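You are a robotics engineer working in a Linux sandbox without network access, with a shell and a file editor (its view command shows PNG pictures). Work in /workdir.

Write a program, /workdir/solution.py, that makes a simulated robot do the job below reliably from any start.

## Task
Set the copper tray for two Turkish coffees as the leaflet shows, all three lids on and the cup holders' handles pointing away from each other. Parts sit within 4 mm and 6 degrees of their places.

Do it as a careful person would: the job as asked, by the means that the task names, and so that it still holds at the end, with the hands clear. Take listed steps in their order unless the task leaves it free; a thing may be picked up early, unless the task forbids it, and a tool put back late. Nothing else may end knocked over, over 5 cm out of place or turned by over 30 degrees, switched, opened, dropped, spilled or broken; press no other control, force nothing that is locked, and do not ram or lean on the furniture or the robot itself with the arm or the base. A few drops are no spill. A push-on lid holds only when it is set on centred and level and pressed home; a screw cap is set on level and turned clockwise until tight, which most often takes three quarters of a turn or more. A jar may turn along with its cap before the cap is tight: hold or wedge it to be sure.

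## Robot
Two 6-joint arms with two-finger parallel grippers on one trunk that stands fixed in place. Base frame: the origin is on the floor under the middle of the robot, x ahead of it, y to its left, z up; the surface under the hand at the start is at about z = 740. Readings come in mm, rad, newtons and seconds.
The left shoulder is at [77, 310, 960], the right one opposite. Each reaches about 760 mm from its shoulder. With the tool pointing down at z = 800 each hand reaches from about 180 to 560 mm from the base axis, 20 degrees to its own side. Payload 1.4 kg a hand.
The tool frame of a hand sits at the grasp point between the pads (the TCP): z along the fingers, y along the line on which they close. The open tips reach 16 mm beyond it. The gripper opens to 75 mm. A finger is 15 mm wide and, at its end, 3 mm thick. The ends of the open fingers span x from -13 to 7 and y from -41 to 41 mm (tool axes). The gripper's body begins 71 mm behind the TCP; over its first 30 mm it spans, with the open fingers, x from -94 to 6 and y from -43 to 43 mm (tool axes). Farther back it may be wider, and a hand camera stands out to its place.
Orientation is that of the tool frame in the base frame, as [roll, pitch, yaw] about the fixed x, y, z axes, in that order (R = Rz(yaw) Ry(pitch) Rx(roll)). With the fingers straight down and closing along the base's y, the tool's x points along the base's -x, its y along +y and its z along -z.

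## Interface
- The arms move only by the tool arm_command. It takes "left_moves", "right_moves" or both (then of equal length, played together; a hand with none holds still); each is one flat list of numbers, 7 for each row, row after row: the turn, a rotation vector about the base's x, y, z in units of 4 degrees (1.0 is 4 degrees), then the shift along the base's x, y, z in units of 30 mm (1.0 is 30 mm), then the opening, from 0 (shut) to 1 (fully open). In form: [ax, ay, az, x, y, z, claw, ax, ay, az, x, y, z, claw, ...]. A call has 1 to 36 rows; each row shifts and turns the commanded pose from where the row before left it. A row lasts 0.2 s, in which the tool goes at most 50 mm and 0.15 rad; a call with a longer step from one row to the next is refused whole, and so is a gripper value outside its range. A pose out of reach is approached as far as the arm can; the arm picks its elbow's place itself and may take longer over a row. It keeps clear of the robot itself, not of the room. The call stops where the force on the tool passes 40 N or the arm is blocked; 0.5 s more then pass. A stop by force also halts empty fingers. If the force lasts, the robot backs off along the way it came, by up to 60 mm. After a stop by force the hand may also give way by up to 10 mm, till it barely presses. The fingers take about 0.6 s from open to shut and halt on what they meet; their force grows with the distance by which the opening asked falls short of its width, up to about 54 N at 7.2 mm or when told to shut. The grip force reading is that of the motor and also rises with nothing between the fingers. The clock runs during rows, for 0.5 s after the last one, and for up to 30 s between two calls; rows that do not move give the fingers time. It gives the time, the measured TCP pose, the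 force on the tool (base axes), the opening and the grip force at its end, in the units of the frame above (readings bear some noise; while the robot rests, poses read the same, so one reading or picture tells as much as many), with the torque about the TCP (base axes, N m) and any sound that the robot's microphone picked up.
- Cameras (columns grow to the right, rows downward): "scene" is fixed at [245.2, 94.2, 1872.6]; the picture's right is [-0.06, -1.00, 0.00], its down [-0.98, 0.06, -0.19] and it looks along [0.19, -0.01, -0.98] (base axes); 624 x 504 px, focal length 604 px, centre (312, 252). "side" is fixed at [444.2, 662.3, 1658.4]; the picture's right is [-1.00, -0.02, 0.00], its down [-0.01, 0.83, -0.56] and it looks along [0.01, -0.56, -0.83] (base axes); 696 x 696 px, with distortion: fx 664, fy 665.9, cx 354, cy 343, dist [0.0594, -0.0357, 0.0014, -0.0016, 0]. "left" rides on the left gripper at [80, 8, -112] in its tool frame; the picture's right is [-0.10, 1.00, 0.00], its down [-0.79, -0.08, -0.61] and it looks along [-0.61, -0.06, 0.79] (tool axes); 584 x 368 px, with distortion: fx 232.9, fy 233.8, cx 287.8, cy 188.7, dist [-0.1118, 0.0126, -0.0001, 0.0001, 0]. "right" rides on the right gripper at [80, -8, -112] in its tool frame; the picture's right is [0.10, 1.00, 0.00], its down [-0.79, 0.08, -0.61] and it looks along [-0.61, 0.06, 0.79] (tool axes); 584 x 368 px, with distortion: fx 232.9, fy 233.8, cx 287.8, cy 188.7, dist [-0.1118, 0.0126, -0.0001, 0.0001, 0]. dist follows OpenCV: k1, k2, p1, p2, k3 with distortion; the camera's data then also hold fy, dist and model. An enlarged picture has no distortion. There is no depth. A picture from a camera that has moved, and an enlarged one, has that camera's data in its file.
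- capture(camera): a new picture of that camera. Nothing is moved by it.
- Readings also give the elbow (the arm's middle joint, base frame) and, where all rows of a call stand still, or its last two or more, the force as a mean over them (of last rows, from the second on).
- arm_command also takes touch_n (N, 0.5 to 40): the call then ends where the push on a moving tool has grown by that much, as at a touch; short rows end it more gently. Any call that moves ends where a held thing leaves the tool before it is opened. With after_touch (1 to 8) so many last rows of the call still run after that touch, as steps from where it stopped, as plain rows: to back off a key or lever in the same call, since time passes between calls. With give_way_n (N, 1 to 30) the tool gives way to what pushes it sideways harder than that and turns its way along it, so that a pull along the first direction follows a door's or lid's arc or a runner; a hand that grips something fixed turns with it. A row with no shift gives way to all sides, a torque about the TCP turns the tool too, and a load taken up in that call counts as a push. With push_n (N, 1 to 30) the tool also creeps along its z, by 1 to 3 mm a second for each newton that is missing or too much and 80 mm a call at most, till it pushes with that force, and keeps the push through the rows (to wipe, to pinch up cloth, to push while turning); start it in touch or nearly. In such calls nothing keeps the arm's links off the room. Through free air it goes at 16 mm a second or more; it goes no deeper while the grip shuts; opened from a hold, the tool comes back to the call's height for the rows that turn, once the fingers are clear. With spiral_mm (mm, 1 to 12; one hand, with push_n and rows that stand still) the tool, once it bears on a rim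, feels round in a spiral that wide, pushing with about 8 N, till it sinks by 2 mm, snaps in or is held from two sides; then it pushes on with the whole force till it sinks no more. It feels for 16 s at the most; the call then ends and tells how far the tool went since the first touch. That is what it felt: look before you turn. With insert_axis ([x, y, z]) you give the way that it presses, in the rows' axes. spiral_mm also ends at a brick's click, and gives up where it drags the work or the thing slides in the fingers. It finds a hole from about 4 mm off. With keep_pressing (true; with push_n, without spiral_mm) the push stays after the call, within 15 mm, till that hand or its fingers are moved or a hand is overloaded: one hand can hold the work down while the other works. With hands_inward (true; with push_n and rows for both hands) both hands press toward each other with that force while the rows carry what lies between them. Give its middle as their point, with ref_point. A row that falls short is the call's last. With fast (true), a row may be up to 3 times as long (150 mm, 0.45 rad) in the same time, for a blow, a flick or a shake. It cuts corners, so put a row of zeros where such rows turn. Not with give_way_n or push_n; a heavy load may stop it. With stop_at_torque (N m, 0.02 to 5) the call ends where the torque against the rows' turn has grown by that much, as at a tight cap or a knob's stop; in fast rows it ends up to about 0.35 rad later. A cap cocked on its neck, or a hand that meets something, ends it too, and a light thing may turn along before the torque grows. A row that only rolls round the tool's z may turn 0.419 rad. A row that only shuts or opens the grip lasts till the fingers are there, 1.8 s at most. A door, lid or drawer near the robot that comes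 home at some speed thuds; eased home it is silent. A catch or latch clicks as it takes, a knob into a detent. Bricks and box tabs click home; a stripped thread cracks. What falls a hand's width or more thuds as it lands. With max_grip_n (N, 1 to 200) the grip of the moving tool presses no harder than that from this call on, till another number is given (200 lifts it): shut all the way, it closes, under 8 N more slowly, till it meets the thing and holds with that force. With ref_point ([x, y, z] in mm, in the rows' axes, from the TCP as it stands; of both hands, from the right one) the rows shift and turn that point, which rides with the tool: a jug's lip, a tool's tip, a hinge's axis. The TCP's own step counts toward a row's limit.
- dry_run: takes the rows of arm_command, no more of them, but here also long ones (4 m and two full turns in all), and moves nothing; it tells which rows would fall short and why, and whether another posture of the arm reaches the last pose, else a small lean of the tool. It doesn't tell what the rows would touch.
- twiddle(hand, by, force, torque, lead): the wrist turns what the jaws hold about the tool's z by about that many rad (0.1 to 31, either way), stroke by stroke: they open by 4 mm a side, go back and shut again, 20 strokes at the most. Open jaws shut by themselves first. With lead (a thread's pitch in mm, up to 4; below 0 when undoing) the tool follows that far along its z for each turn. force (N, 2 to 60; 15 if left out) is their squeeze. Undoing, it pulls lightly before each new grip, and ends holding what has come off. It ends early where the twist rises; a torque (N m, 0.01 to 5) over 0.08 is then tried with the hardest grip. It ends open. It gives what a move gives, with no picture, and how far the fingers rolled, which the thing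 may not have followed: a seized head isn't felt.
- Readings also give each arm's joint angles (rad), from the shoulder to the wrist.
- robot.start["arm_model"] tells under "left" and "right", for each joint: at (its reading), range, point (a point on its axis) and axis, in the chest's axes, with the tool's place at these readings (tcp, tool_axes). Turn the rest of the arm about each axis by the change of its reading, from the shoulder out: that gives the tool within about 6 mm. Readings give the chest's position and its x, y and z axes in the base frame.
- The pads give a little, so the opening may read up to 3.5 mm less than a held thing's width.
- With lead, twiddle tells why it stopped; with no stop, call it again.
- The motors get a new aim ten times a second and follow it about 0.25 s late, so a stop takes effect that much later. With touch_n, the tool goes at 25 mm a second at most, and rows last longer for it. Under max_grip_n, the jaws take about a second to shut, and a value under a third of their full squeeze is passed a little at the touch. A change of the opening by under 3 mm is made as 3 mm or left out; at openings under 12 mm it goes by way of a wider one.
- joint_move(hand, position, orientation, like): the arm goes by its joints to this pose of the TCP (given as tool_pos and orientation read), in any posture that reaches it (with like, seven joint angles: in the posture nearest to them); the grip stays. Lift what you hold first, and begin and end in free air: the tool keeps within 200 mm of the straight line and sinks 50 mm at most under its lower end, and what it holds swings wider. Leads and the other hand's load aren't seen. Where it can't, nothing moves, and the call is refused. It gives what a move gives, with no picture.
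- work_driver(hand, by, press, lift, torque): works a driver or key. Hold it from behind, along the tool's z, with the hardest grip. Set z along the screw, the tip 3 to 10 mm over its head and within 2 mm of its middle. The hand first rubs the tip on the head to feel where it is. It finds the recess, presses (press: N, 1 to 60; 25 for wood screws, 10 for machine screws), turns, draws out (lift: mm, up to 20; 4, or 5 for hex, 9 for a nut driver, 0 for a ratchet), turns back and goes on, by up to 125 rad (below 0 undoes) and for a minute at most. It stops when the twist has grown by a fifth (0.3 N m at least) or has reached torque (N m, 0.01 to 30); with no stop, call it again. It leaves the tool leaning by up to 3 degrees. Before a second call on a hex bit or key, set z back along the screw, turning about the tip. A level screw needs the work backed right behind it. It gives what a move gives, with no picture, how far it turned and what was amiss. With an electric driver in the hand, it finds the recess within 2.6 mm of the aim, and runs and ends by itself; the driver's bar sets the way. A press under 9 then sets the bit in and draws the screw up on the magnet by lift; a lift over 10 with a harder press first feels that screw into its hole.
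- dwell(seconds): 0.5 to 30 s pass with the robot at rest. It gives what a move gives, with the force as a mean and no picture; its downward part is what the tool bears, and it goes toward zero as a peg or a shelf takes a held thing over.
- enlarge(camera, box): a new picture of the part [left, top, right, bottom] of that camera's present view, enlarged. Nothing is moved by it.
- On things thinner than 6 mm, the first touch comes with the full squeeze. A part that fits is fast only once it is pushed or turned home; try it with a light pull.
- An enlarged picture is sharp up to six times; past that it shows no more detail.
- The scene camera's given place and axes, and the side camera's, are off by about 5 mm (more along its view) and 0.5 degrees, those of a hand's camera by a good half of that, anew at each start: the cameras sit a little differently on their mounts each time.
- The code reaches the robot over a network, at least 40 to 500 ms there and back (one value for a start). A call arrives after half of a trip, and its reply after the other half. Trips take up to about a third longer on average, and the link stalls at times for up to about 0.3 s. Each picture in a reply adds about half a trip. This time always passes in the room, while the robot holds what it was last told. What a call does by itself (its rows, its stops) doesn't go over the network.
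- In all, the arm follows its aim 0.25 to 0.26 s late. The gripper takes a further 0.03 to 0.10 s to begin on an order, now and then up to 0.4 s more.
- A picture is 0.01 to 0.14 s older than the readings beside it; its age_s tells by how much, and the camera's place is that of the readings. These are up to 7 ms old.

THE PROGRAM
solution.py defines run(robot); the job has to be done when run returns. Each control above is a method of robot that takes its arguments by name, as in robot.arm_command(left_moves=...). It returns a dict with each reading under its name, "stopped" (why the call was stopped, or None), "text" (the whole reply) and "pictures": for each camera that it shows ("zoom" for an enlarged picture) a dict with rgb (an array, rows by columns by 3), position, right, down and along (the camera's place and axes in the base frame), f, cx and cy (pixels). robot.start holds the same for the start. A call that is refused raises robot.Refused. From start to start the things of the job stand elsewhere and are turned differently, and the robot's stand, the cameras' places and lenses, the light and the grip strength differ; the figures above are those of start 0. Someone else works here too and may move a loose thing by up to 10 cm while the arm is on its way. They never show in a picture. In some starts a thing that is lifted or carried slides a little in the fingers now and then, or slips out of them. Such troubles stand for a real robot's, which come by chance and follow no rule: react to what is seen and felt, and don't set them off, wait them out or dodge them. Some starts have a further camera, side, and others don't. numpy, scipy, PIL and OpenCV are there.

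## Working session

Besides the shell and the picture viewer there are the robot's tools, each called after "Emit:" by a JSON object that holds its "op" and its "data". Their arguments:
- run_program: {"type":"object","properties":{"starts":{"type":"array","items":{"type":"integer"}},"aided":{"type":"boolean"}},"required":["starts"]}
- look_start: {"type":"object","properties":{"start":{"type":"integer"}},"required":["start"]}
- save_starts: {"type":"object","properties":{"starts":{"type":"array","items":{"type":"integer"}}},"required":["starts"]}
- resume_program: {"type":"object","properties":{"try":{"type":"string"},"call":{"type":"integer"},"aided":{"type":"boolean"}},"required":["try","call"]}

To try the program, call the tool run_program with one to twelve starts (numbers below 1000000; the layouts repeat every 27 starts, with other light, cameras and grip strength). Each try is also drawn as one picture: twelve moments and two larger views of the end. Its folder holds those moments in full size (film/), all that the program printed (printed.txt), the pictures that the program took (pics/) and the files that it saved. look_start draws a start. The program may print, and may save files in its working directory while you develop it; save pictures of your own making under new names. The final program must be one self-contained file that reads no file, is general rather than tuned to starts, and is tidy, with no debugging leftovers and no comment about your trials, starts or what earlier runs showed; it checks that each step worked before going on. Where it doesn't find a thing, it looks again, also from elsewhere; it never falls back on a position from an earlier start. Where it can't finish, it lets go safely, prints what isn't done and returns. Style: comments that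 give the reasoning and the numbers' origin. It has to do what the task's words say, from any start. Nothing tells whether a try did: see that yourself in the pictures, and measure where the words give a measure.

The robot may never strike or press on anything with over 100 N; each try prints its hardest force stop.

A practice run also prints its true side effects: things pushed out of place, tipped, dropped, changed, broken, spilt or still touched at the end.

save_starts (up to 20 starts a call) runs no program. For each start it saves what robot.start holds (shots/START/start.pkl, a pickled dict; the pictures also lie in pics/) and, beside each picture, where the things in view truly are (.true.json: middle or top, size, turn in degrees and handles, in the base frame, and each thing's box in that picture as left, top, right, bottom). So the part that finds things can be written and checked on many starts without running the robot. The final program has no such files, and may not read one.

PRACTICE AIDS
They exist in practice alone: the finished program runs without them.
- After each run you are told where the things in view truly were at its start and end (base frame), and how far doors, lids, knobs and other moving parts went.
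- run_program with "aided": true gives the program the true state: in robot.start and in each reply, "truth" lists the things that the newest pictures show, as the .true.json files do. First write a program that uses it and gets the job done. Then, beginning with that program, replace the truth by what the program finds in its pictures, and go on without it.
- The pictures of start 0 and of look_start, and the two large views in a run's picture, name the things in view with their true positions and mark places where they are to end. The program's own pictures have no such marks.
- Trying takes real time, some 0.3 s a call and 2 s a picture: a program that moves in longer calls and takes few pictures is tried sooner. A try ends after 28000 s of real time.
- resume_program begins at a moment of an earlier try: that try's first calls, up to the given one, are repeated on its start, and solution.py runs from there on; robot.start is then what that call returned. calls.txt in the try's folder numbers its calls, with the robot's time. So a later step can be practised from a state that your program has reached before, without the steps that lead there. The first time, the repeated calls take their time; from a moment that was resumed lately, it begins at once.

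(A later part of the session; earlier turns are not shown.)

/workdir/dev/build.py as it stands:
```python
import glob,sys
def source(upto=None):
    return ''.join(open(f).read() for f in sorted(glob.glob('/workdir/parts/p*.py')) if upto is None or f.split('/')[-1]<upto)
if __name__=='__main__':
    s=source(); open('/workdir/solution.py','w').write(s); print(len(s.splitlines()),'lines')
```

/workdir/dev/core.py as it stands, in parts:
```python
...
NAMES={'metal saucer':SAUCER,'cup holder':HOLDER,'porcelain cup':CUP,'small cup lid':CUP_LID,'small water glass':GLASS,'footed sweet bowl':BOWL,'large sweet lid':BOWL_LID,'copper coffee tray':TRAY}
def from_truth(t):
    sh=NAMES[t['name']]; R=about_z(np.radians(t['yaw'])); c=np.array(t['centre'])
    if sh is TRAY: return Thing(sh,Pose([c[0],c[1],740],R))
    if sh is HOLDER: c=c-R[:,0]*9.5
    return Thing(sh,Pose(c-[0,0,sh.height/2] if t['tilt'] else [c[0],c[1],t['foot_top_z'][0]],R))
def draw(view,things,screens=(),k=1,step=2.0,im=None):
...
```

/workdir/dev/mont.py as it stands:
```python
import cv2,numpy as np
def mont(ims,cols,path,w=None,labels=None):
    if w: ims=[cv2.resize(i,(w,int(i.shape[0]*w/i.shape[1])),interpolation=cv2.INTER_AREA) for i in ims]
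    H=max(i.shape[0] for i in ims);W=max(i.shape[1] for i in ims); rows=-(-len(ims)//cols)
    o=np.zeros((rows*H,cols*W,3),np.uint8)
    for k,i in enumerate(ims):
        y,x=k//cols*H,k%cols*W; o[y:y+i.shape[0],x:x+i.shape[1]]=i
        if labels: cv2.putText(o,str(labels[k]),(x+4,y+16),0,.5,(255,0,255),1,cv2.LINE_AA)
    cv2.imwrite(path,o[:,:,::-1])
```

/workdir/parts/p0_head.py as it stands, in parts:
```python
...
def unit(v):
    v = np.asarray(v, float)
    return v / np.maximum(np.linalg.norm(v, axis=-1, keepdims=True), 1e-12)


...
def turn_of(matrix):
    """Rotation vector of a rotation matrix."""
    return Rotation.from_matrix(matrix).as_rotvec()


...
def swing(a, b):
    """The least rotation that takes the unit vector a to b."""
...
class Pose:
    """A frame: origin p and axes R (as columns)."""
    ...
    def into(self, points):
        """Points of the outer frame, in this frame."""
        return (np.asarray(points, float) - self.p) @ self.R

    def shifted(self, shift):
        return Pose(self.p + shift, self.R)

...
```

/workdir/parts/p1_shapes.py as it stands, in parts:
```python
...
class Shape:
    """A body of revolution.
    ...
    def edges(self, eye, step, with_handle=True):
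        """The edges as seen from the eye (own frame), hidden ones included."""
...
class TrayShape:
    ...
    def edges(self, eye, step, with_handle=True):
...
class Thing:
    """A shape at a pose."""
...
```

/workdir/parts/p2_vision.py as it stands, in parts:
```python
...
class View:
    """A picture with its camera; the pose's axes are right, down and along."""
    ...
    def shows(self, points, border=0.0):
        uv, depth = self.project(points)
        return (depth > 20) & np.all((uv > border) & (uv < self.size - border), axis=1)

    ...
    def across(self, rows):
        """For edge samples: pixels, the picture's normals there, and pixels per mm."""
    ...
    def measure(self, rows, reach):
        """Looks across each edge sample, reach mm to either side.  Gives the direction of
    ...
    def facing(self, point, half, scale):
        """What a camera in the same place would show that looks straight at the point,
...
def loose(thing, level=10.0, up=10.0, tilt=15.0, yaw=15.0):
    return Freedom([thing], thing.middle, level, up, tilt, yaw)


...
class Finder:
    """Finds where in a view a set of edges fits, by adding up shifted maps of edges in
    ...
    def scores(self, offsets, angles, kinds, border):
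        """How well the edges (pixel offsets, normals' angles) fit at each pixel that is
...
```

```bash
cd /workdir && cat solution.py dev/t2.py dev/t3.py dev/t4.py tr.py; ls start0/pics; cat shots/0/pics/000_scene.true.json | head -60
```

```text
import sys; sys.path.insert(0,'/workdir/dev')
from lib0 import *
import pickle, time
def run(robot):
    T=robot.start['truth']; L,R=Arm(robot,'left'),Arm(robot,'right')
    out={'start':robot.start}
    def park(a):
        s=1 if a.side=='left' else -1
        a.go([a.cp[0],a.cp[1],max(a.cp[2],1000)]); a.go([260,s*420,1000],lean(s*30,0)); a.go([150,s*560,1000],lean(s*70,0))
    park(L); park(R)
    r=robot.capture(camera='scene'); pic=r['pictures']['scene']; out['scene']=pic; T=r['truth']; out['truth2']=T
    out['tiles']=[robot.enlarge(camera='scene',box=[i*208,j*168,i*208+208,j*168+168])['pictures']['zoom'] for i in range(3) for j in range(3)]
    out['zooms']=[]
    for t in T:
        if 'board' in t['name'] or 'shirt' in t['name']: continue
        try: out['zooms'].append((zoom(robot,'scene',pic,t['centre'],190 if 'tray' in t['name'] else 75),t))
        except Exception as e: print(e)
    rng=np.random.default_rng(int(abs(pic['position'][0])*10))
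    out['hand']=[]; out['fingers']=[]; out['close']=[]
    for a,s in ((L,1),(R,-1)):
        a.go([260,s*420,1000],lean(s*30,0)); a.go([330,s*250,960],lean(0,0)); a.go([300,s*120,900],lean(-s*45,0))
        for claw in (0,.4,1):
            a.go(claw=claw,still=5)
            full=robot.capture(camera=a.side)['pictures'][a.side]
            zs=[robot.enlarge(camera=a.side,box=[197,110,387,230])['pictures']['zoom']]
            for k in ((0,) if claw==0 else (-1,1)): zs.append(zoom(robot,a.side,full,a.p+a.R@[0,k*claw*39,8],19))
            out['fingers'].append((a.side,a.r,full,zs))
        a.go([330,s*250,960],lean(0,0))
        for t in T:
            if 'board' in t['name'] or 'shirt' in t['name']: continue
            c=np.array(t['centre'])
            if 'tray' not in t['name'] and s*(c[1]-60)<0: continue
            d=c[:2]-[60,s*300]; az=np.degrees(np.arctan2(d[1],d[0]))+rng.uniform(-25,25)
            tilt=min(35,max(0,(np.linalg.norm(d)-480)/4)+rng.uniform(0,22)); Rr=lean(az,tilt)
            cam=Rr@[80,0,-112]; u=-cam/np.linalg.norm(cam)
            tgt=c-u*((850-c[2])/-u[2])*np.array([rng.uniform(.7,1),rng.uniform(.7,1),1])
            if tgt[0]+cam[0]<215: continue
            a.go([*a.cp[:2],900]); a.go([*tgt[:2],900],Rr); a.go(tgt,still=2)
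            full=robot.capture(camera=a.side)['pictures'][a.side]
            try: out['close'].append((a.side,a.r,full,zoom(robot,a.side,full,c,130 if 'tray' in t['name'] else 62),t))
            except Exception as e: print(e)
        a.go([*a.cp[:2],900]);a.go([330,s*250,960],lean(0,0))
    out['grip']=[]
    for yaw in (0,90):
        L.go([360,90,900],lean(-yaw,0)); R.go([340,-130,920],lean(85,40),still=2)
        full=robot.capture(camera='right')['pictures']['right']
        out['grip'].append((R.r,full,zoom(robot,'right',full,L.p+[0,0,80],150),zoom(robot,'right',full,L.p+[0,0,25],60)))
    pickle.dump(out,open('out.pkl','wb'))
from core import *
ims=[]
o=pickle.load(open('/workdir/runs/005_start2/out.pkl','rb'))
for k in ['side_metal saucer','side_cup holder','side_porcelain cup','side_small cup lid','side_small water glass','side_footed sweet bowl','side_large sweet lid','r_large sweet lid','r_cup holder']:
    pic,t=o[k]; v=View(pic); th=from_truth(t)
    # coarse shift
    f=v.facing(th.middle,80,1.0); F=Finder(f); rows=th.edges(f.pose.p,4); uv,n,_,_=f.across(rows)
    S=F.scores(uv-f.centre,np.arctan2(n[:,1],n[:,0]),rows[:,9].astype(int),50); y,x=np.unravel_index(S.argmax(),S.shape)
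    th.pose=th.pose.shifted(f.pose.R[:,:2]@[x-30,y-30]); p0=th.middle
    t0=time.time(); sd=fit([v],[th],[loose(th,10,10,2,10)],[4,2,1.5,1]); 
    print(k,S.max().round(2),x-30,y-30,th.middle-p0,round(th.tilt,1),round(th.score,2),round(th.gold,2),th.seen,round(time.time()-t0,3))
    ims.append(draw(v.facing(th.middle,48,6),[th]))
mont(ims,3,'/workdir/pics/a.png')
from core import *
def tool(r,side): return Pose(r[side+'_tool_pos'],Rotation.from_euler('xyz',r[side+'_orientation']).as_matrix())
def align(views,things,toolp):
    best=None
    base=[v.pose for v in views]
    for a in [(0,0,0)]+[tuple(s*0.06*np.eye(3)[i]) for i in range(3) for s in(-1,1)]:
        for v,b in zip(views,base): v.pose=b.turned(turn(a),toolp.p)
        fit(views,things,[Freedom(views,toolp.p,8,8,4,4)],[14,8,4,2,1.5],step=4,screens=things)
        sc=sum(t.gold*t.seen for t in things)/sum(t.seen for t in things)
        if best is None or sc>best[0]: best=(sc,[v.pose for v in views])
    for v,p in zip(views,best[1]): v.pose=p
    return best[0],views[0].pose*base[0].inverse()
if __name__=='__main__':
  data=[]
  for s in (0,1,3,9):
    o=pickle.load(open(f'/workdir/runs/006_start{s}/out.pkl','rb'))
    things=[from_truth(t) for t in o['truth2'] if t['name'] in NAMES and t['tilt']==0 and 'lid' not in t['name']]
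    for side,r,full,z,cp,cR in o['hand']:
        views=[View(z),View(full)]; T=tool(r,side)
        sc,C=align(views,things,T); TT=C*T
        print(s,side,'%.2f'%sc,'dp',TT.p-T.p,'w',np.degrees(turn_of(C.R)),'tool',np.degrees(T.R.T@turn_of(C.R)),'q',np.array(r[side+'_joint angles'])[[0,1,3,4,5,6]],'cmd-read',cp-T.p)
        data.append((s,side,r,T.p,T.R,TT.p,TT.R,sc))
  pickle.dump(data,open('kin.pkl','wb'))
from core import *
from scipy.optimize import least_squares
def fk(q,sg):
    q0,q1,q3,q4,q5,q6=q
    Ry=lambda a:turn([0,a,0])
    R=about_z(-sg*q0); p=np.array([60,sg*300,960.])+R@[20,0,0]
    R=R@Ry(q1); p=p+R@[0,0,264]
    R=R@Ry(q3-np.pi/2); p=p+R@[245,0,60]
    R=R@Ry(q4-np.pi/2); p=p+R@[0,0,-74]
    R=R@turn([sg*(q5-np.pi/2),0,0])@about_z(sg*q6); p=p+R@[-44,0,-166.3]
    return Pose(p,R@np.diag([-1,1,-1.]))
D=pickle.load(open('kin.pkl','rb'))
for s,side in [(0,'left'),(1,'left'),(1,'right'),(3,'left'),(3,'right'),(9,'left'),(9,'right')]:
    d=[x for x in D if x[:2]==(s,side)]; sg=1 if side=='left' else -1
    Q=[np.array(x[2][side+'_joint angles'])[[0,1,3,4,5,6]] for x in d]
    if s==0 or s==1: print('fk-read',[np.round(fk(q,sg).p-x[3],1).tolist() for q,x in zip(Q,d)][:3])
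    def res(x,full=False):
        out=[]
        for q,e in zip(Q,d):
            A=fk(q,sg);B=fk(q+x[:6],sg)*Pose(x[6:9],turn(x[9:12]))
            out.append(np.r_[(B.p-A.p)-(e[5]-e[3]),np.degrees(turn_of(B.R@A.R.T)-turn_of(e[6]@e[4].T))*3])
        return np.array(out) if full else np.r_[np.ravel(out),x[:6]/.04,x[6:9]/2.5,x[9:]/.006]
    r=least_squares(res,np.zeros(12)); e=res(r.x,True)
    print(s,side,'dq deg',np.degrees(r.x[:6]),'mount',r.x[6:9],'rms mm',e[:,:3].std(0),'deg',e[:,3:].std(0)/3,'mean',e.mean(0))
import json,os
def truth(s):
    T={}
    for c in ['scene','side','left','right']:
        f=f'/workdir/shots/{s}/pics/000_{c}.true.json'
        if os.path.exists(f):
            for t in json.load(open(f))['things']:
                T[(t['name'],tuple(t.get('centre',t.get('top',[0]))))]=t
    return [t for k,t in sorted(T.items())]
if __name__=='__main__':
  for s in range(40):
    print('START',s, json.load(open(f'/workdir/shots/{s}/pics/000_scene.json'))['position'], os.path.exists(f'/workdir/shots/{s}/pics/000_side.png'))
    for t in truth(s):
        if 'size' not in t: print('   ??',t); continue
        if t['name']=='copper coffee tray' or t['tilt']>0 or 'board' in t['name'] or abs(t['foot_top_z'][0]-748)>0.5: print('  ',t['name'],t['centre'],t['size'],t['yaw'],t['tilt'],t['foot_top_z'])
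000_left.json
000_left.png
000_right.json
000_right.png
000_scene.json
000_scene.png
000_side.json
000_side.png
{"time_s": 0.0, "things": [{"name": "copper coffee tray", "centre": [455.0, 69.0, 747.0], "size": [300.0, 205.0, 14.0], "yaw": -179.0, "tilt": 0, "foot_top_z": [740.0, 754.0], "box": [255, 178, 374, 340]}, {"name": "metal saucer", "centre": [441.0, 249.0, 756.0], "size": [90.0, 90.0, 16.0], "yaw": -80.0, "tilt": 0, "foot_top_z": [748.0, 764.0], "box": [192, 245, 242, 294]}, {"name": "cup holder", "centre": [423.0, 426.0, 769.0], "size": [72.0, 53.0, 42.0], "yaw": 4.0, "tilt": 0, "foot_top_z": [748.0, 790.0], "box": [102, 264, 134, 302]}, {"name": "porcelain cup", "centre": [550.0, 300.0, 770.0], "size": [51.0, 51.0, 45.0], "yaw": -90.0, "tilt": 0, "foot_top_z": [748.0, 793.0], "box": [171, 196, 200, 225]}, {"name": "small cup lid", "centre": [583.0, 441.0, 770.0], "size": [51.0, 51.0, 45.0], "yaw": 106.0, "tilt": 0, "foot_top_z": [748.0, 793.0], "box": [100, 189, 128, 216]}, {"name": "small water glass", "centre": [675.0, 380.0, 784.0], "size": [46.0, 46.0, 72.0], "yaw": -8.0, "tilt": 0, "foot_top_z": [748.0, 820.0], "box": [124, 131, 157, 165]}, {"name": "metal saucer", "centre": [403.0, -143.0, 756.0], "size": [90.0, 90.0, 16.0], "yaw": 60.0, "tilt": 0, "foot_top_z": [748.0, 763.0], "box": [405, 252, 454, 301]}, {"name": "cup holder", "centre": [445.0, -317.0, 769.0], "size": [72.0, 53.0, 42.0], "yaw": -20.0, "tilt": 0, "foot_top_z": [748.0, 790.0]}, {"name": "porcelain cup", "centre": [535.0, -188.0, 770.0], "size": [51.0, 51.0, 45.0], "yaw": 24.0, "tilt": 0, "foot_top_z": [748.0, 793.0], "box": [435, 188, 464, 217]}, {"name": "small cup lid", "centre": [543.0, -266.0, 770.0], "size": [51.0, 51.0, 45.0], "yaw": -88.0, "tilt": 0, "foot_top_z": [748.0, 793.0],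 "box": [472, 188, 499, 214]}, {"name": "small water glass", "centre": [649.0, -373.0, 760.0], "size": [46.0, 46.0, 72.0], "yaw": -178.0, "tilt": 87, "foot_top_z": [730.0, 790.0], "box": [512, 131, 557, 155]}, {"name": "footed sweet bowl", "centre": [643.0, 305.0, 770.0], "size": [59.0, 59.0, 44.0], "yaw": -90.0, "tilt": 0, "foot_top_z": [748.0, 792.0], "box": [165, 147, 198, 180]}, {"name": "large sweet lid", "centre": [632.0, -158.0, 776.0], "size": [61.0, 61.0, 56.0], "yaw": -88.0, "tilt": 0, "foot_top_z": [748.0, 804.0], "box": [409, 144, 441, 175]}, {"name": "sweets board", "centre": [536.0, -211.0, 744.0], "size": [220.0, 290.0, 8.0], "yaw": -88.0, "tilt": 0, "foot_top_z": [740.0, 748.0], "box": [390, 132, 506, 283]}, {"name": "cup board", "centre": [545.0, 355.0, 744.0], "size": [220.0, 290.0, 8.0], "yaw": -90.0, "tilt": 0, "foot_top_z": [740.0, 748.0], "box": [103, 145, 220, 299]}]}
```

View /workdir/start0/pics/000_scene.png

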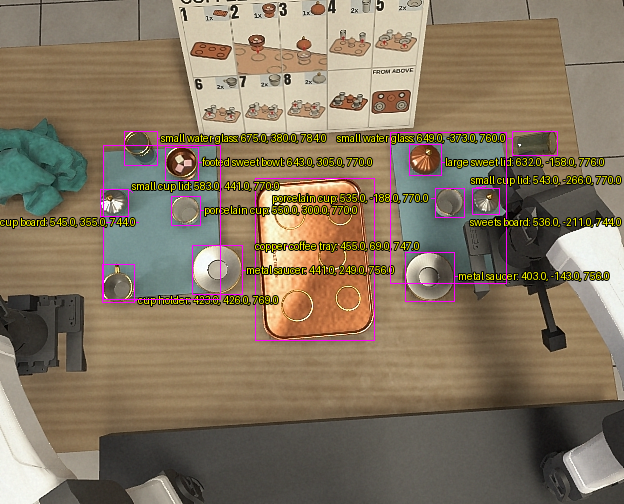

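```bash
cd /workdir/dev && cat > t1.py <<'EOF'
from core import *
o=pickle.load(open('/workdir/runs/007_start29/out.pkl','rb'))
print([ (s,t['name']) for s,r,f,z,t in o['close']])
ims=[z['rgb'] for s,r,f,z,t in o['close']]
mont(ims[:12],3,'/workdir/pics/a.png')
o=pickle.load(open('/workdir/runs/005_start2/out.pkl','rb'))
print(o.keys())
EOF
python t1.py; ls /workdir/pics
```

```text
[('left', 'copper coffee tray'), ('left', 'metal saucer'), ('left', 'cup holder'), ('left', 'porcelain cup'), ('left', 'small cup lid'), ('left', 'small water glass'), ('left', 'footed sweet bowl'), ('right', 'metal saucer'), ('right', 'cup holder'), ('right', 'porcelain cup'), ('right', 'small cup lid'), ('right', 'small water glass'), ('right', 'large sweet lid')]
dict_keys(['side_full', 'side_metal saucer', 'side_cup holder', 'side_porcelain cup', 'side_small cup lid', 'side_small water glass', 'side_footed sweet bowl', 'side_large sweet lid', 'r_full', 'r_metal saucer', 'r_cup holder', 'r_porcelain cup', 'r_small cup lid', 'r_small water glass', 'r_large sweet lid', 'l_full', 'l_metal saucer', 'l_cup holder', 'l_porcelain cup', 'l_small cup lid', 'l_small water glass', 'l_footed sweet bowl', 'tray_full', 'tray_z', 'side2_full', 'grip_side', 'grip_r', 'grip_rz'])
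a.png
b.png
c.png
m0.png
m1.png
m2.png
```

View /workdir/pics/a.png

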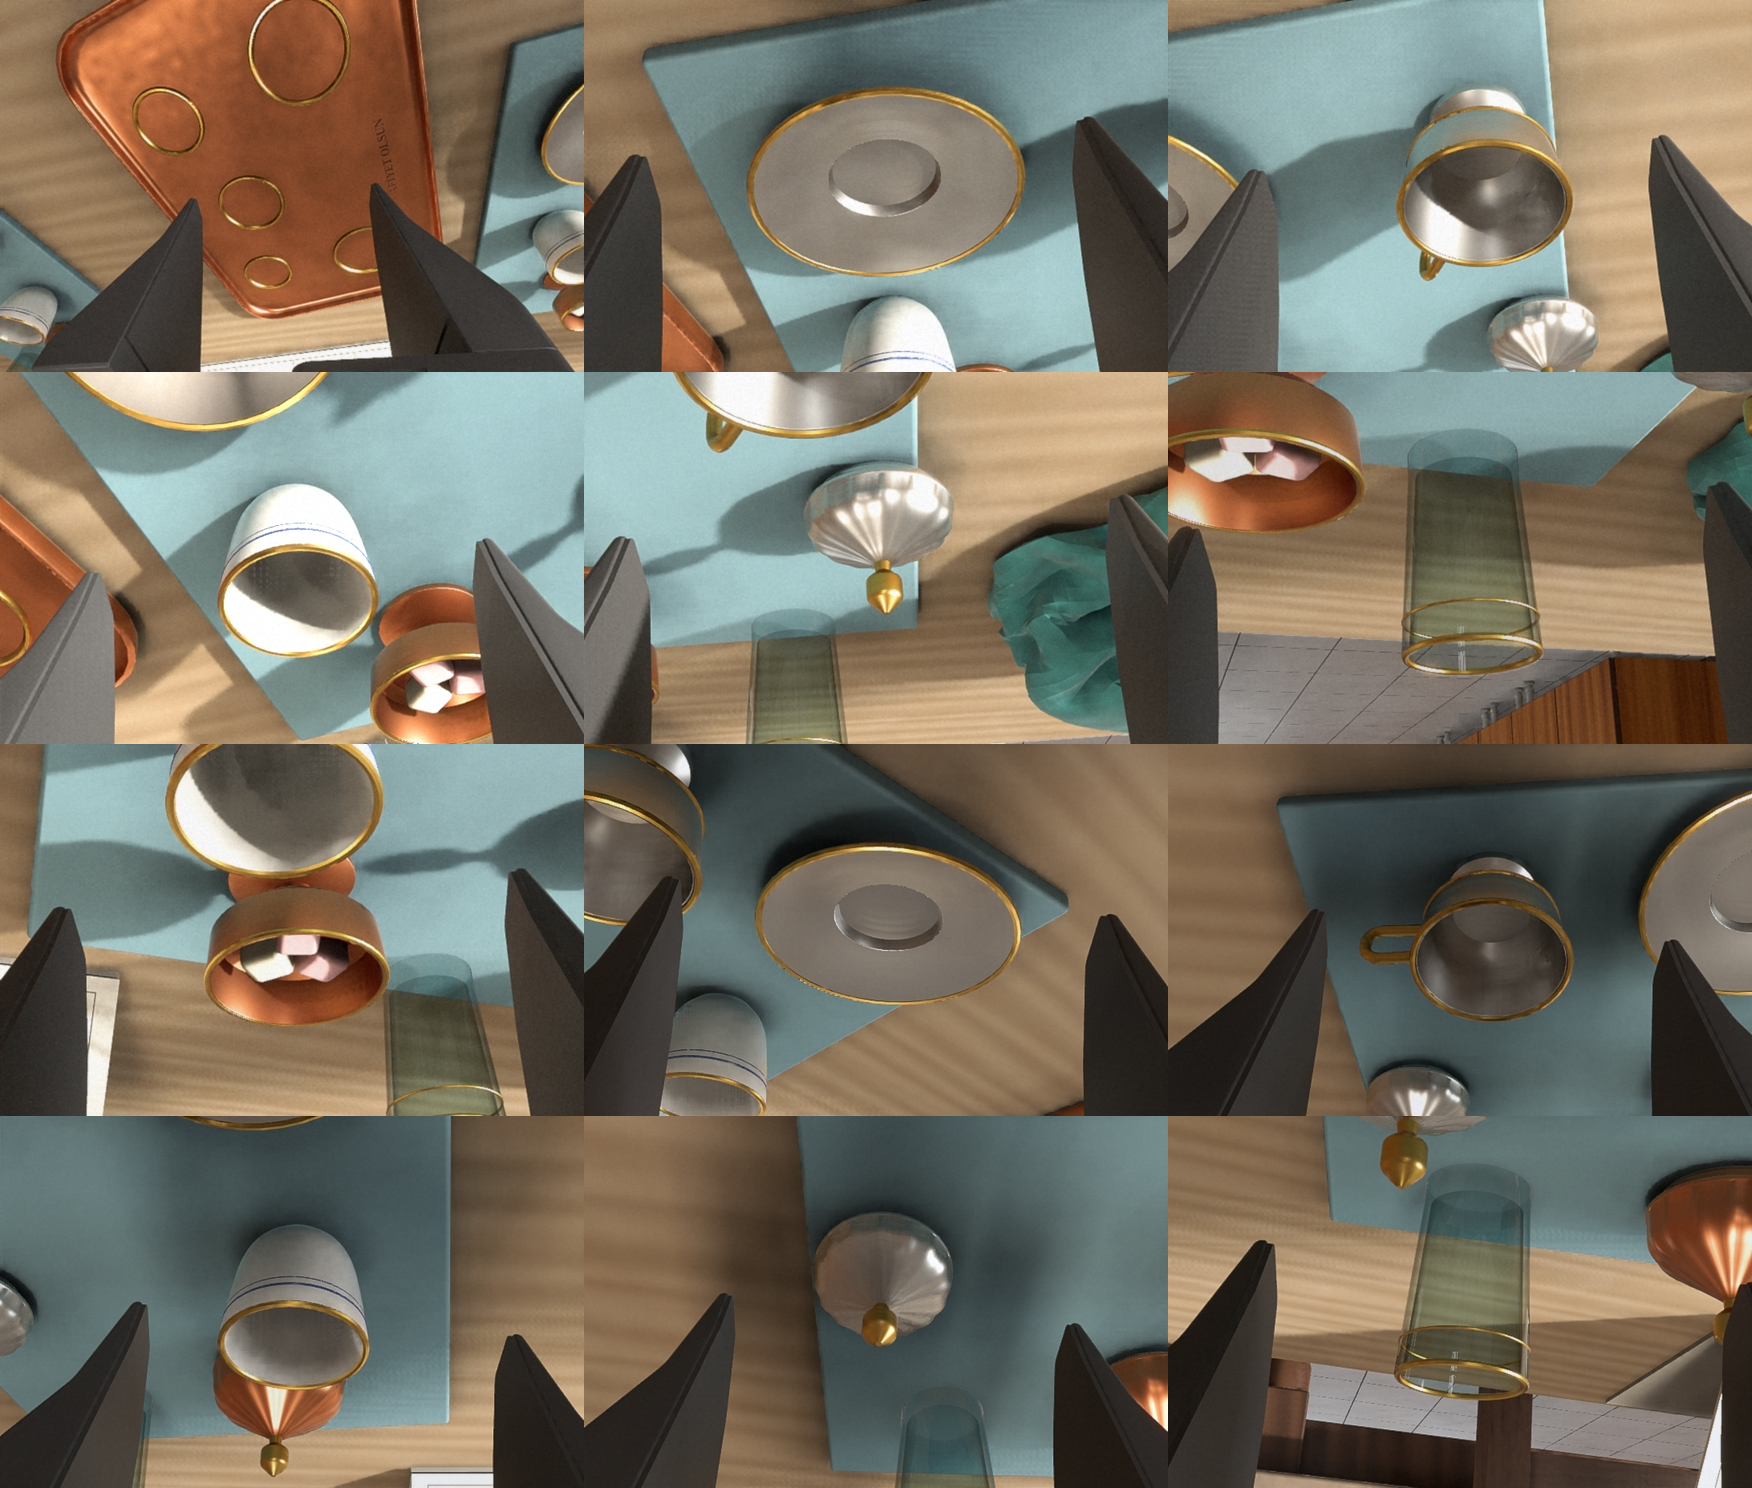

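```bash
cd /workdir/dev && cat > t5.py <<'EOF'
# initial poses for all close-ups and scene zooms
from core import *
def seek(v,th,half=80,border=50,with_handle=True):
    f=v.facing(th.middle,half,1.0); F=Finder(f); rows=th.edges(f.pose.p,4,with_handle=with_handle); uv,n,_,_=f.across(rows)
    S=F.scores(uv-f.centre,np.arctan2(n[:,1],n[:,0]),rows[:,9].astype(int),border); y,x=np.unravel_index(S.argmax(),S.shape); k=half-border
    th.pose=th.pose.shifted(f.pose.R[:,:2]@[x-k,y-k]); return S.max()
if __name__=='__main__':
  items=[]
  for d in sorted(glob.glob('/workdir/runs/00[67]_start*')):
    o=pickle.load(open(d+'/out.pkl','rb'))
    for z,t in o['zooms']:
        if t['name'] in NAMES and t['tilt']==0: items.append(('scene',d,z,t))
    for s,r,f,z,t in o.get('close',[]):
        if t['name'] in NAMES and t['tilt']==0: items.append(('hand',d,z,t))
  o=pickle.load(open('/workdir/runs/005_start2/out.pkl','rb'))
  for k,e in o.items():
    if isinstance(e,tuple) and len(e)==2 and isinstance(e[1],dict) and e[1].get('name') in NAMES and e[1]['tilt']==0: items.append(('scene' if k.startswith('side') else 'hand','005',e[0],e[1]))
  out=[]
  for kind,d,z,t in items:
    v=View(z); th=from_truth(t)
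    if th.shape is TRAY: seek(v,th,230,190)
    else: seek(v,th,85,55)
    fit([v],[th],[loose(th,10,8,1 if kind=='scene' else 3,4)],[5,3,2,1.5,1])
    out.append((kind,d,z,t,th.pose.p,th.pose.R,th.score,th.gold))
  pickle.dump(out,open('fits.pkl','wb'))
  for n in NAMES:
    for kind in ('scene','hand'): print(n,kind,np.array([(o[6]) for o in out if o[3]['name']==n and o[0]==kind]))
EOF
python t5.py
```

```text
metal saucer scene [0.9  0.92 0.78 0.92 0.79 0.78 0.91 0.81 0.73 0.91 0.93 0.86 0.85 0.66 0.93 0.92 0.8  0.77 0.9  0.7 ]
metal saucer hand [0.79 0.78 0.82 0.7  0.86 0.86 0.8  0.81 0.84 0.74 0.67 0.76 0.7 ]
cup holder scene [0.68 0.74 0.74 0.7  0.75 0.64 0.66 0.67 0.75 0.77 0.67 0.69 0.68 0.77 0.83 0.66 0.64 0.75 0.56]
cup holder hand [0.68 0.69 0.66 0.67 0.73 0.63 0.63 0.55 0.39]
porcelain cup scene [0.89 0.91 0.88 0.9  0.89 0.91 0.86 0.89 0.8  0.83 0.9  0.92 0.9  0.87 0.73 0.9  0.86 0.86 0.76 0.9  0.74]
porcelain cup hand [0.86 0.79 0.88 0.81 0.85 0.82 0.84 0.86 0.78 0.79 0.81 0.77 0.77 0.64]
small cup lid scene [0.7  0.76 0.72 0.7  0.8  0.66 0.72 0.76 0.74 0.67 0.69 0.76 0.75 0.61 0.65 0.71 0.7  0.7  0.69 0.66 0.58]
small cup lid hand [0.71 0.73 0.76 0.74 0.74 0.83 0.75 0.83 0.75 0.73 0.72 0.73 0.46 0.32]
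small water glass scene [0.7  0.73 0.7  0.75 0.74 0.66 0.62 0.68 0.56 0.74 0.72 0.68 0.64 0.71 0.62 0.67 0.72 0.68 0.74]
small water glass hand [0.72 0.68 0.7  0.66 0.64 0.7  0.69 0.65 0.71 0.66 0.61 0.58 0.67 0.67]
footed sweet bowl scene [0.69 0.76 0.85 0.73 0.74 0.83 0.8  0.69 0.76 0.83 0.71]
footed sweet bowl hand [0.82 0.75 0.48 0.67 0.73 0.56 0.7 ]
large sweet lid scene [0.79 0.7  0.75 0.8  0.67 0.82 0.75 0.77 0.64]
large sweet lid hand [0.62 0.76 0.73 0.67 0.63 0.71 0.55]
copper coffee tray scene [0.6  0.69 0.61 0.67 0.66 0.65 0.75 0.64 0.64 0.56]
copper coffee tray hand [0.53 0.55 0.6  0.53 0.47 0.44 0.52 0.6  0.63 0.39]
```

```bash
cd /workdir/dev && cat > refine.py <<'EOF'
from core import *
import core
FITS=pickle.load(open('fits.pkl','rb'))
def refine(name,sh,outline,iters=6,handle=None,pin=()):
    outline=np.array(outline,float); wires=np.array(sh.wires,float).reshape(-1,3); creases=np.array(sh.creases,float).reshape(-1,2)
    handle=None if sh.handle is None else np.array(sh.handle if handle is None else handle,float)
    hollow=sh._hollow
    data=[(k,View(z),Thing(sh,Pose(p,R)),from_truth(t).pose) for k,d,z,t,p,R,s,g in FITS if t['name']==name and s>0.5]
    o0=outline.copy(); nO,nW,nC=len(outline),len(wires),len(creases); nH=0 if handle is None else len(handle)
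    N=2*(nO+nW+nC+nH)
    for it in range(iters):
        S=Shape(sh.name,outline.tolist(),hollow,wires.tolist(),creases.tolist(),sh.knob,None if handle is None else handle.tolist(),sh.clear)
        A=np.zeros((N,N)); b=np.zeros(N); sc=[]
        reach=2.5 if it<3 else 1.2
        for kind,v,th,p0 in data:
            th.shape=S
            fit([v],[th],[loose(th,10,8,.7 if kind=='scene' else 3,4)],[2,1.2],step=2); sc.append(th.score)
            rows=th.edges(v.pose.p,1.5); rows=rows[v.shows(rows[:,:3],5)]
            side,off,st,px=v.measure(rows,reach)
            k=np.argmax(st*np.exp(-.5*(off/(reach*.7))**2),1); off=off[np.arange(len(k)),k]; st=st[np.arange(len(k)),k]
            noise=np.hypot(.6*px,np.where(rows[:,9]==PLAIN,.3,.1)); w=st**2/noise**2/(1+(off/(noise*(4 if it<3 else 1.5)))**2)/4
            P=th.pose.into(rows[:,:3]); s=side@th.pose.R; r=np.hypot(P[:,0],P[:,1]); sr=(s[:,0]*P[:,0]+s[:,1]*P[:,1])/np.maximum(r,1e-6); sz=s[:,2]
            J=np.zeros((len(rows),N))
            for i in range(len(rows)):
                q=np.array([r[i],P[i,2]]); g=np.array([sr[i],sz[i]])
                def poly(line,base,g):
                    d=np.diff(line,axis=0); t=np.clip(((q-line[:-1])*d).sum(1)/(d*d).sum(1),0,1); e=np.linalg.norm(line[:-1]+d*t[:,None]-q,axis=1); j=e.argmin()
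                    J[i,base+2*j:base+2*j+2]+=g*(1-t[j]); J[i,base+2*j+2:base+2*j+4]+=g*t[j]
                if rows[i,9]==WIRE:
                    e=np.linalg.norm(wires[:,:2]-q,axis=1)
                    if e.min()<.01: j=e.argmin(); J[i,2*nO+2*j:2*nO+2*j+2]=g
                    else: poly(handle[:,[0,2]],2*(nO+nW+nC),g)
                elif nC and np.linalg.norm(creases-q,axis=1).min()<.01:
                    j=np.linalg.norm(creases-q,axis=1).argmin(); J[i,2*(nO+nW)+2*j:2*(nO+nW)+2*j+2]=g
                else: poly(outline,0,g)
            K=np.c_[side,np.cross(rows[:,:3]-th.middle,side)]
            spread=np.r_[30,30,30,np.radians([.6,.6,30] if kind=='scene' else [3,3,30])]
            H=K.T@(K*w[:,None])+np.diag(spread**-2.); h=K.T@(w*off)
            tl=turn_of(swing(th.pose.axis,UP)); h[3:]+=tl/spread[3:]**2
            u=np.r_[unit(th.middle-v.pose.p),0,0,0]; sd=15 if kind=='scene' else 10; H+=np.outer(u,u)/sd**2; h+=u*(u[:3]@(p0.p-th.pose.p))/sd**2
            B=J.T@(K*w[:,None]); Hi=np.linalg.inv(H)
            A+=J.T@(J*w[:,None])-B@Hi@B.T; b+=J.T@(w*off)-B@Hi@h
        prior=np.full(N,1.5**-2); 
        for j in range(nO):
            if o0[j,0]==0: prior[2*j]=1e6
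            if o0[j,1]==0: prior[2*j+1]=1e6
        for j in pin: prior[j]=1e4
        back=np.zeros(N); back[:2*nO]=(o0-outline).ravel()
        x=np.linalg.solve(A+np.diag(prior),b+prior*back); sd=np.sqrt(np.diag(np.linalg.inv(A+np.diag(prior))))
        outline+=x[:2*nO].reshape(-1,2); wires[:,:2]+=x[2*nO:2*(nO+nW)].reshape(-1,2); creases+=x[2*(nO+nW):2*(nO+nW+nC)].reshape(-1,2)
        if nH: handle[:,[0,2]]+=x[2*(nO+nW+nC):].reshape(-1,2)
    print(name,'score',np.mean(sc).round(3)); print(' outline',[tuple(x) for x in outline.round(1).tolist()]); print(' sd',sd[:2*nO].round(1).tolist())
    print(' wires',wires.round(2).tolist(),'creases',creases.round(2).tolist(),sd[2*nO:2*(nO+nW+nC)])
    if nH: print(' handle',handle[:,[0,2]].round(1).tolist())
    hand=[(v,th) for k,v,th,_ in data if k=='hand']; hand.sort(key=lambda e:unit(e[0].pose.p-e[1].middle)[2])
    return [draw(v.facing(th.middle,42,6),[th]) for v,th in (hand[0],hand[len(hand)//2])]
HOL={SAUCER:[(44, 14.6), (18.4, 8), (17.6, 3.5), (0, 3.5)],HOLDER:[(23.5, 40.5), (21.5, 21), (12, 16), (0, 16)],CUP:[(22.6, 43.5), (20, 21), (11, 4), (0, 4)],GLASS:[(20.5, 70.5), (17, 7), (0, 7)],BOWL:[(26.5, 42.5), (25, 27), (0, 27)]}
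for s in NAMES.values(): s._hollow=HOL.get(s,[])
if __name__=='__main__':
    ims=[]
    for n,s in NAMES.items():
        if s is not TRAY: ims+=refine(n,s,s.outline)
    mont(ims,4,'/workdir/pics/a.png')
EOF
time python refine.py
```

```text
metal saucer score 0.83
 outline [(-0.0, 0.0), (25.0, -0.0), (24.3, 4.6), (44.0, 13.1)]
 sd [0.0, 0.0, 0.2, 0.0, 1.4, 0.8, 1.4, 0.7]
 wires [[44.6, 14.5, 1.0]] creases [[18.95, 7.66]] [0.11 0.18 0.05 0.18]
cup holder score 0.783
 outline [(0.0, -0.0), (16.9, 0.0), (16.0, 1.1), (6.8, 8.1), (5.5, 9.9), (24.5, 18.9), (25.9, 40.5)]
 sd [0.0, 0.0, 0.1, 0.0, 0.8, 0.9, 1.3, 1.2, 1.3, 0.7, 0.1, 0.2, 0.1, 1.5]
 wires [[26.1, 38.34, 1.0], [24.06, 19.4, 0.6]] creases [] [0.07 0.18 0.07 0.16]
 handle [[27.6, 34.5], [37.1, 35.7], [38.8, 35.4], [41.1, 34.2], [42.6, 32.2], [43.2, 29.3], [43.0, 25.7], [41.8, 23.0], [39.7, 21.5], [37.3, 20.9], [26.6, 20.3]]
porcelain cup score 0.866
 outline [(-0.0, 0.0), (12.9, 0.0), (18.0, 5.7), (20.6, 11.5), (22.3, 19.5), (23.9, 34.0), (25.1, 43.5)]
 sd [0.0, 0.0, 0.4, 0.0, 0.2, 0.4, 0.2, 0.6, 0.1, 0.8, 0.2, 1.4, 0.2, 1.5]
 wires [[24.28, 44.4, 1.0]] creases [] [0.06 0.35]
small cup lid score 0.717
 outline [(-0.0, 0.0), (25.4, 0.0), (22.0, 3.5), (25.8, 2.4), (25.1, 5.1), (24.2, 8.9), (21.4, 11.9), (11.0, 18.0), (2.6, 23.7), (5.8, 28.4), (5.8, 34.0), (5.8, 34.7), (0.7, 40.3), (-0.0, 44.3)]
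 sd [0.0, 0.0, 0.1, 0.0, 1.5, 1.5, 0.1, 0.1, 0.3, 1.4, 0.1, 0.3, 0.7, 0.7, 1.3, 0.8, 0.5, 0.7, 0.9, 1.2, 0.1, 1.5, 0.0, 0.2, 0.1, 0.2, 0.0, 0.9]
 wires [] creases [] []
small water glass score 0.716
 outline [(0.0, 0.0), (18.6, 0.0), (22.7, 70.5)]
 sd [0.0, 0.0, 0.1, 0.0, 0.1, 1.5]
 wires [[21.78, 71.98, 1.0], [22.2, 60.38, 0.5]] creases [] [0.05 0.2  0.05 0.17]
footed sweet bowl score 0.767
 outline [(0.0, -0.0), (21.5, -0.0), (22.1, 2.5), (6.8, 8.4), (7.0, 16.4), (27.7, 26.9), (29.4, 42.4)]
 sd [0.0, 0.0, 0.1, 0.0, 0.1, 0.2, 0.3, 0.4, 0.5, 0.4, 0.1, 0.2, 0.2, 1.5]
 wires [[28.84, 43.76, 1.0]] creases [] [0.09 0.19]
large sweet lid score 0.812
 outline [(-0.0, 0.0), (26.4, 0.0), (26.0, 3.5), (27.7, 1.0), (30.4, 5.1), (28.8, 15.2), (27.2, 18.8), (17.1, 26.6), (2.6, 36.5), (2.4, 40.2), (5.4, 42.7), (5.7, 49.5), (0.7, 55.0), (0.0, 56.2)]
 sd [0.0, 0.0, 0.3, 0.0, 1.5, 1.5, 0.3, 0.3, 0.1, 0.3, 0.2, 0.6, 0.2, 0.5, 1.1, 0.8, 0.3, 0.4, 0.3, 0.4, 0.1, 0.3, 0.0, 0.3, 0.6, 0.7, 0.0, 0.5]
 wires [] creases [] []
real	0m22.209s
user	0m22.893s
sys	0m0.307s
```

View /workdir/pics/a.png

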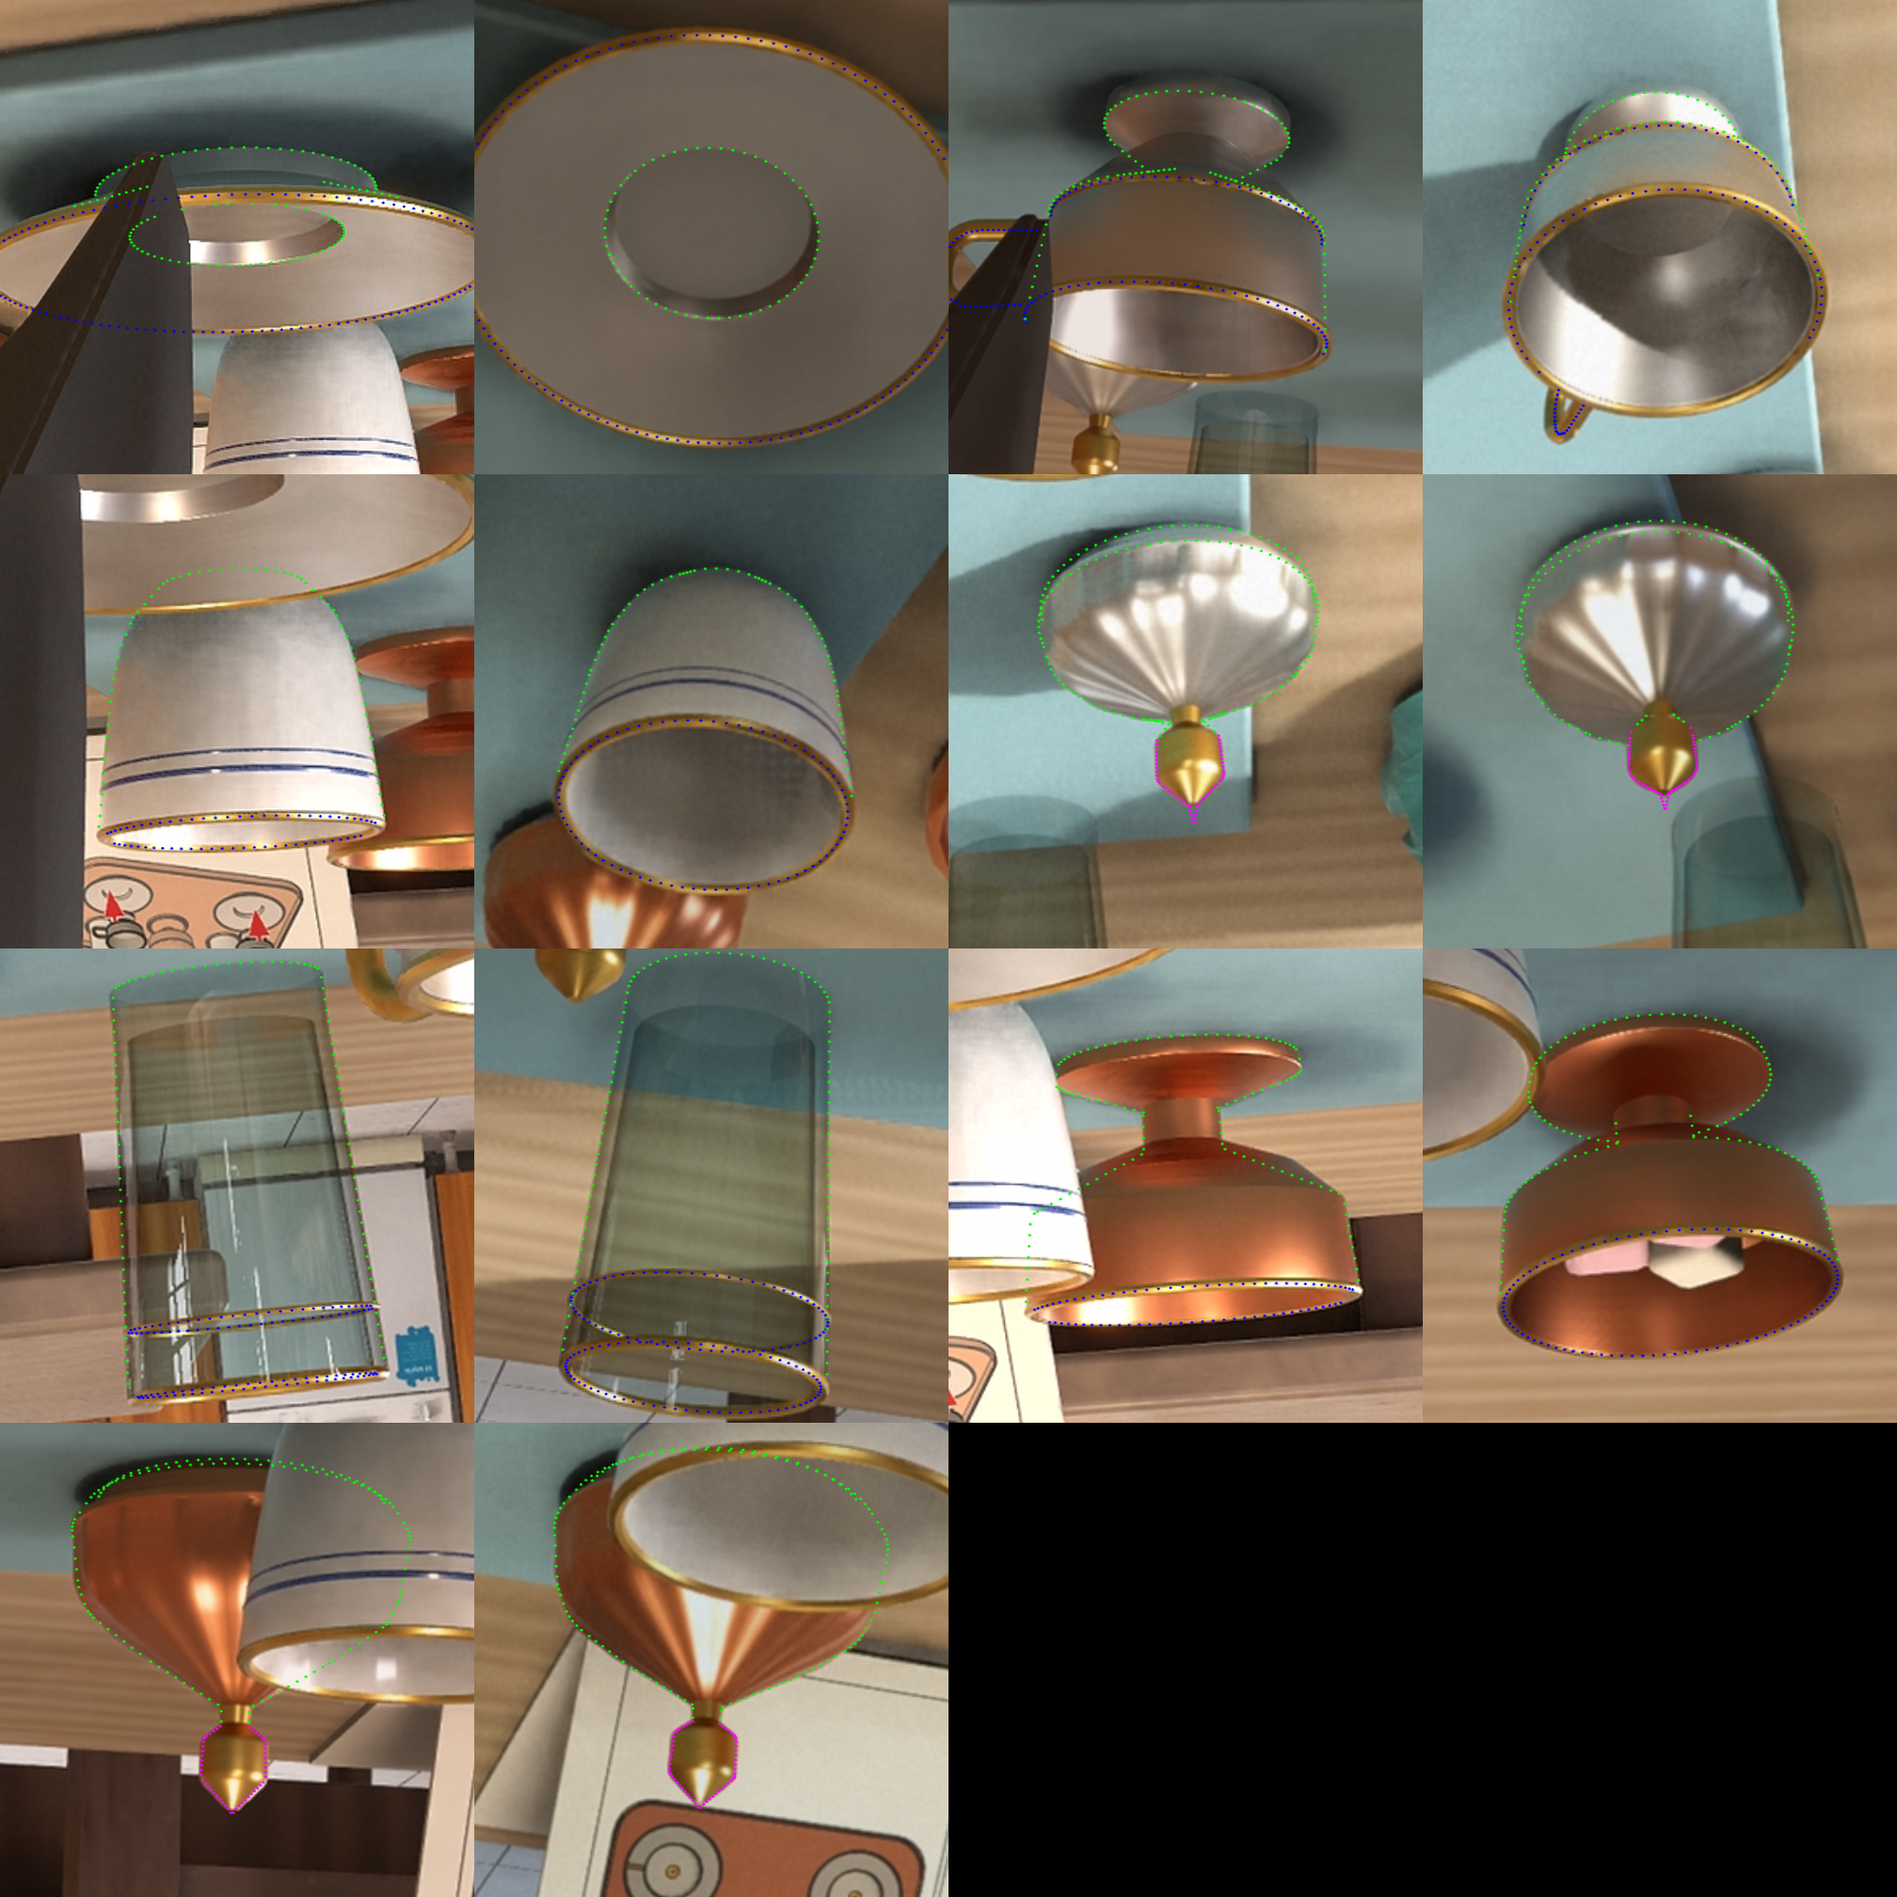

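```bash
cd /workdir/dev && cat > t6.py <<'EOF'
from refine import *
import refine as rf
def shift(name,dz):
    for i,e in enumerate(FITS):
        if e[3]['name']==name: FITS[i]=e[:4]+(e[4]+[0,0,dz],)+e[5:]
ims=[]
H=Shape('holder',[(0,0),(17,0),(17,3),(8,8.5),(8,10.5),(24.3,22),(25.9,41)],HOL[HOLDER],[(26.1,41.4,1.0),(24.1,22.4,.6)],handle=[(x,0,z+3) for x,z in [[27.6,34.7],[37.5,35.7],[41.1,34.2],[43,31],[43,25.7],[41,22.3],[37.5,20.9],[26.6,20.5]]]); H._hollow=HOL[HOLDER]
ims+=refine('cup holder',H,H.outline,pin=(1*2+1,2*2+1))
shift('small cup lid',-3.5)
L=Shape('cup lid',[(0,0),(21.5,0),(21.5,4),(25.5,4),(25.5,6.5),(24.4,13),(21.4,16.5),(11,22.5),(2.6,28),(2.6,30.5),(5.8,33),(5.8,39),(0.6,45),(0,45)],knob=28); L._hollow=[]
ims+=refine('small cup lid',L,L.outline,pin=(5,7,25,27))
L=Shape('bowl lid',[(0,0),(26.3,0),(26.3,4),(30.4,4),(30.4,6.5),(28.8,16),(27,19.8),(17,27.6),(2.6,37.5),(2.6,41.5),(5.8,44),(5.8,50),(0.6,56),(0,56)],knob=37.5); L._hollow=[]
ims+=refine('large sweet lid',L,L.outline,pin=(5,7,25,27))
mont(ims,3,'/workdir/pics/a.png')
EOF
time python t6.py
```

```text
cup holder score 0.777
 outline [(0.0, -0.0), (16.9, 0.0), (15.8, 3.0), (8.3, 9.0), (7.9, 10.7), (24.5, 19.2), (25.8, 41.0)]
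 sd [0.0, 0.0, 0.1, 0.0, 0.3, 0.0, 1.3, 1.2, 1.3, 0.8, 0.1, 0.2, 0.1, 1.5]
 wires [[26.1, 38.64, 1.0], [24.09, 19.65, 0.6]] creases [] [0.07 0.19 0.07 0.18]
 handle [[27.9, 34.8], [37.5, 36.0], [40.4, 35.1], [43.0, 31.8], [43.2, 26.2], [41.0, 22.5], [38.0, 21.2], [26.8, 20.5]]
small cup lid score 0.791
 outline [(-0.0, 0.0), (22.4, 0.0), (21.5, 4.0), (25.2, 4.0), (25.8, 5.2), (24.0, 12.8), (21.3, 15.3), (11.0, 22.5), (2.8, 28.0), (2.6, 30.5), (5.4, 31.2), (5.8, 38.2), (-0.6, 45.0), (0.0, 45.0)]
 sd [0.0, 0.0, 0.2, 0.0, 1.5, 0.0, 0.2, 0.0, 0.1, 0.2, 0.1, 0.3, 1.0, 0.9, 1.5, 1.5, 0.4, 1.5, 1.5, 1.5, 0.0, 0.2, 0.0, 0.2, 0.2, 0.0, 0.0, 0.0]
 wires [] creases [] []
large sweet lid score 0.799
 outline [(-0.0, -0.0), (26.9, -0.0), (26.3, 4.0), (30.4, 4.0), (30.0, 6.5), (28.5, 15.3), (27.0, 18.4), (16.4, 26.4), (2.5, 36.0), (2.4, 39.8), (5.5, 42.3), (5.7, 49.0), (-0.6, 56.0), (0.0, 56.0)]
 sd [0.0, 0.0, 0.1, 0.0, 1.5, 0.0, 0.1, 0.0, 0.3, 1.4, 0.2, 0.4, 0.3, 0.4, 1.2, 0.9, 0.3, 0.3, 0.3, 0.3, 0.0, 0.2, 0.0, 0.2, 0.2, 0.0, 0.0, 0.0]
 wires [] creases [] []
real	0m9.958s
user	0m10.325s
sys	0m0.207s
```

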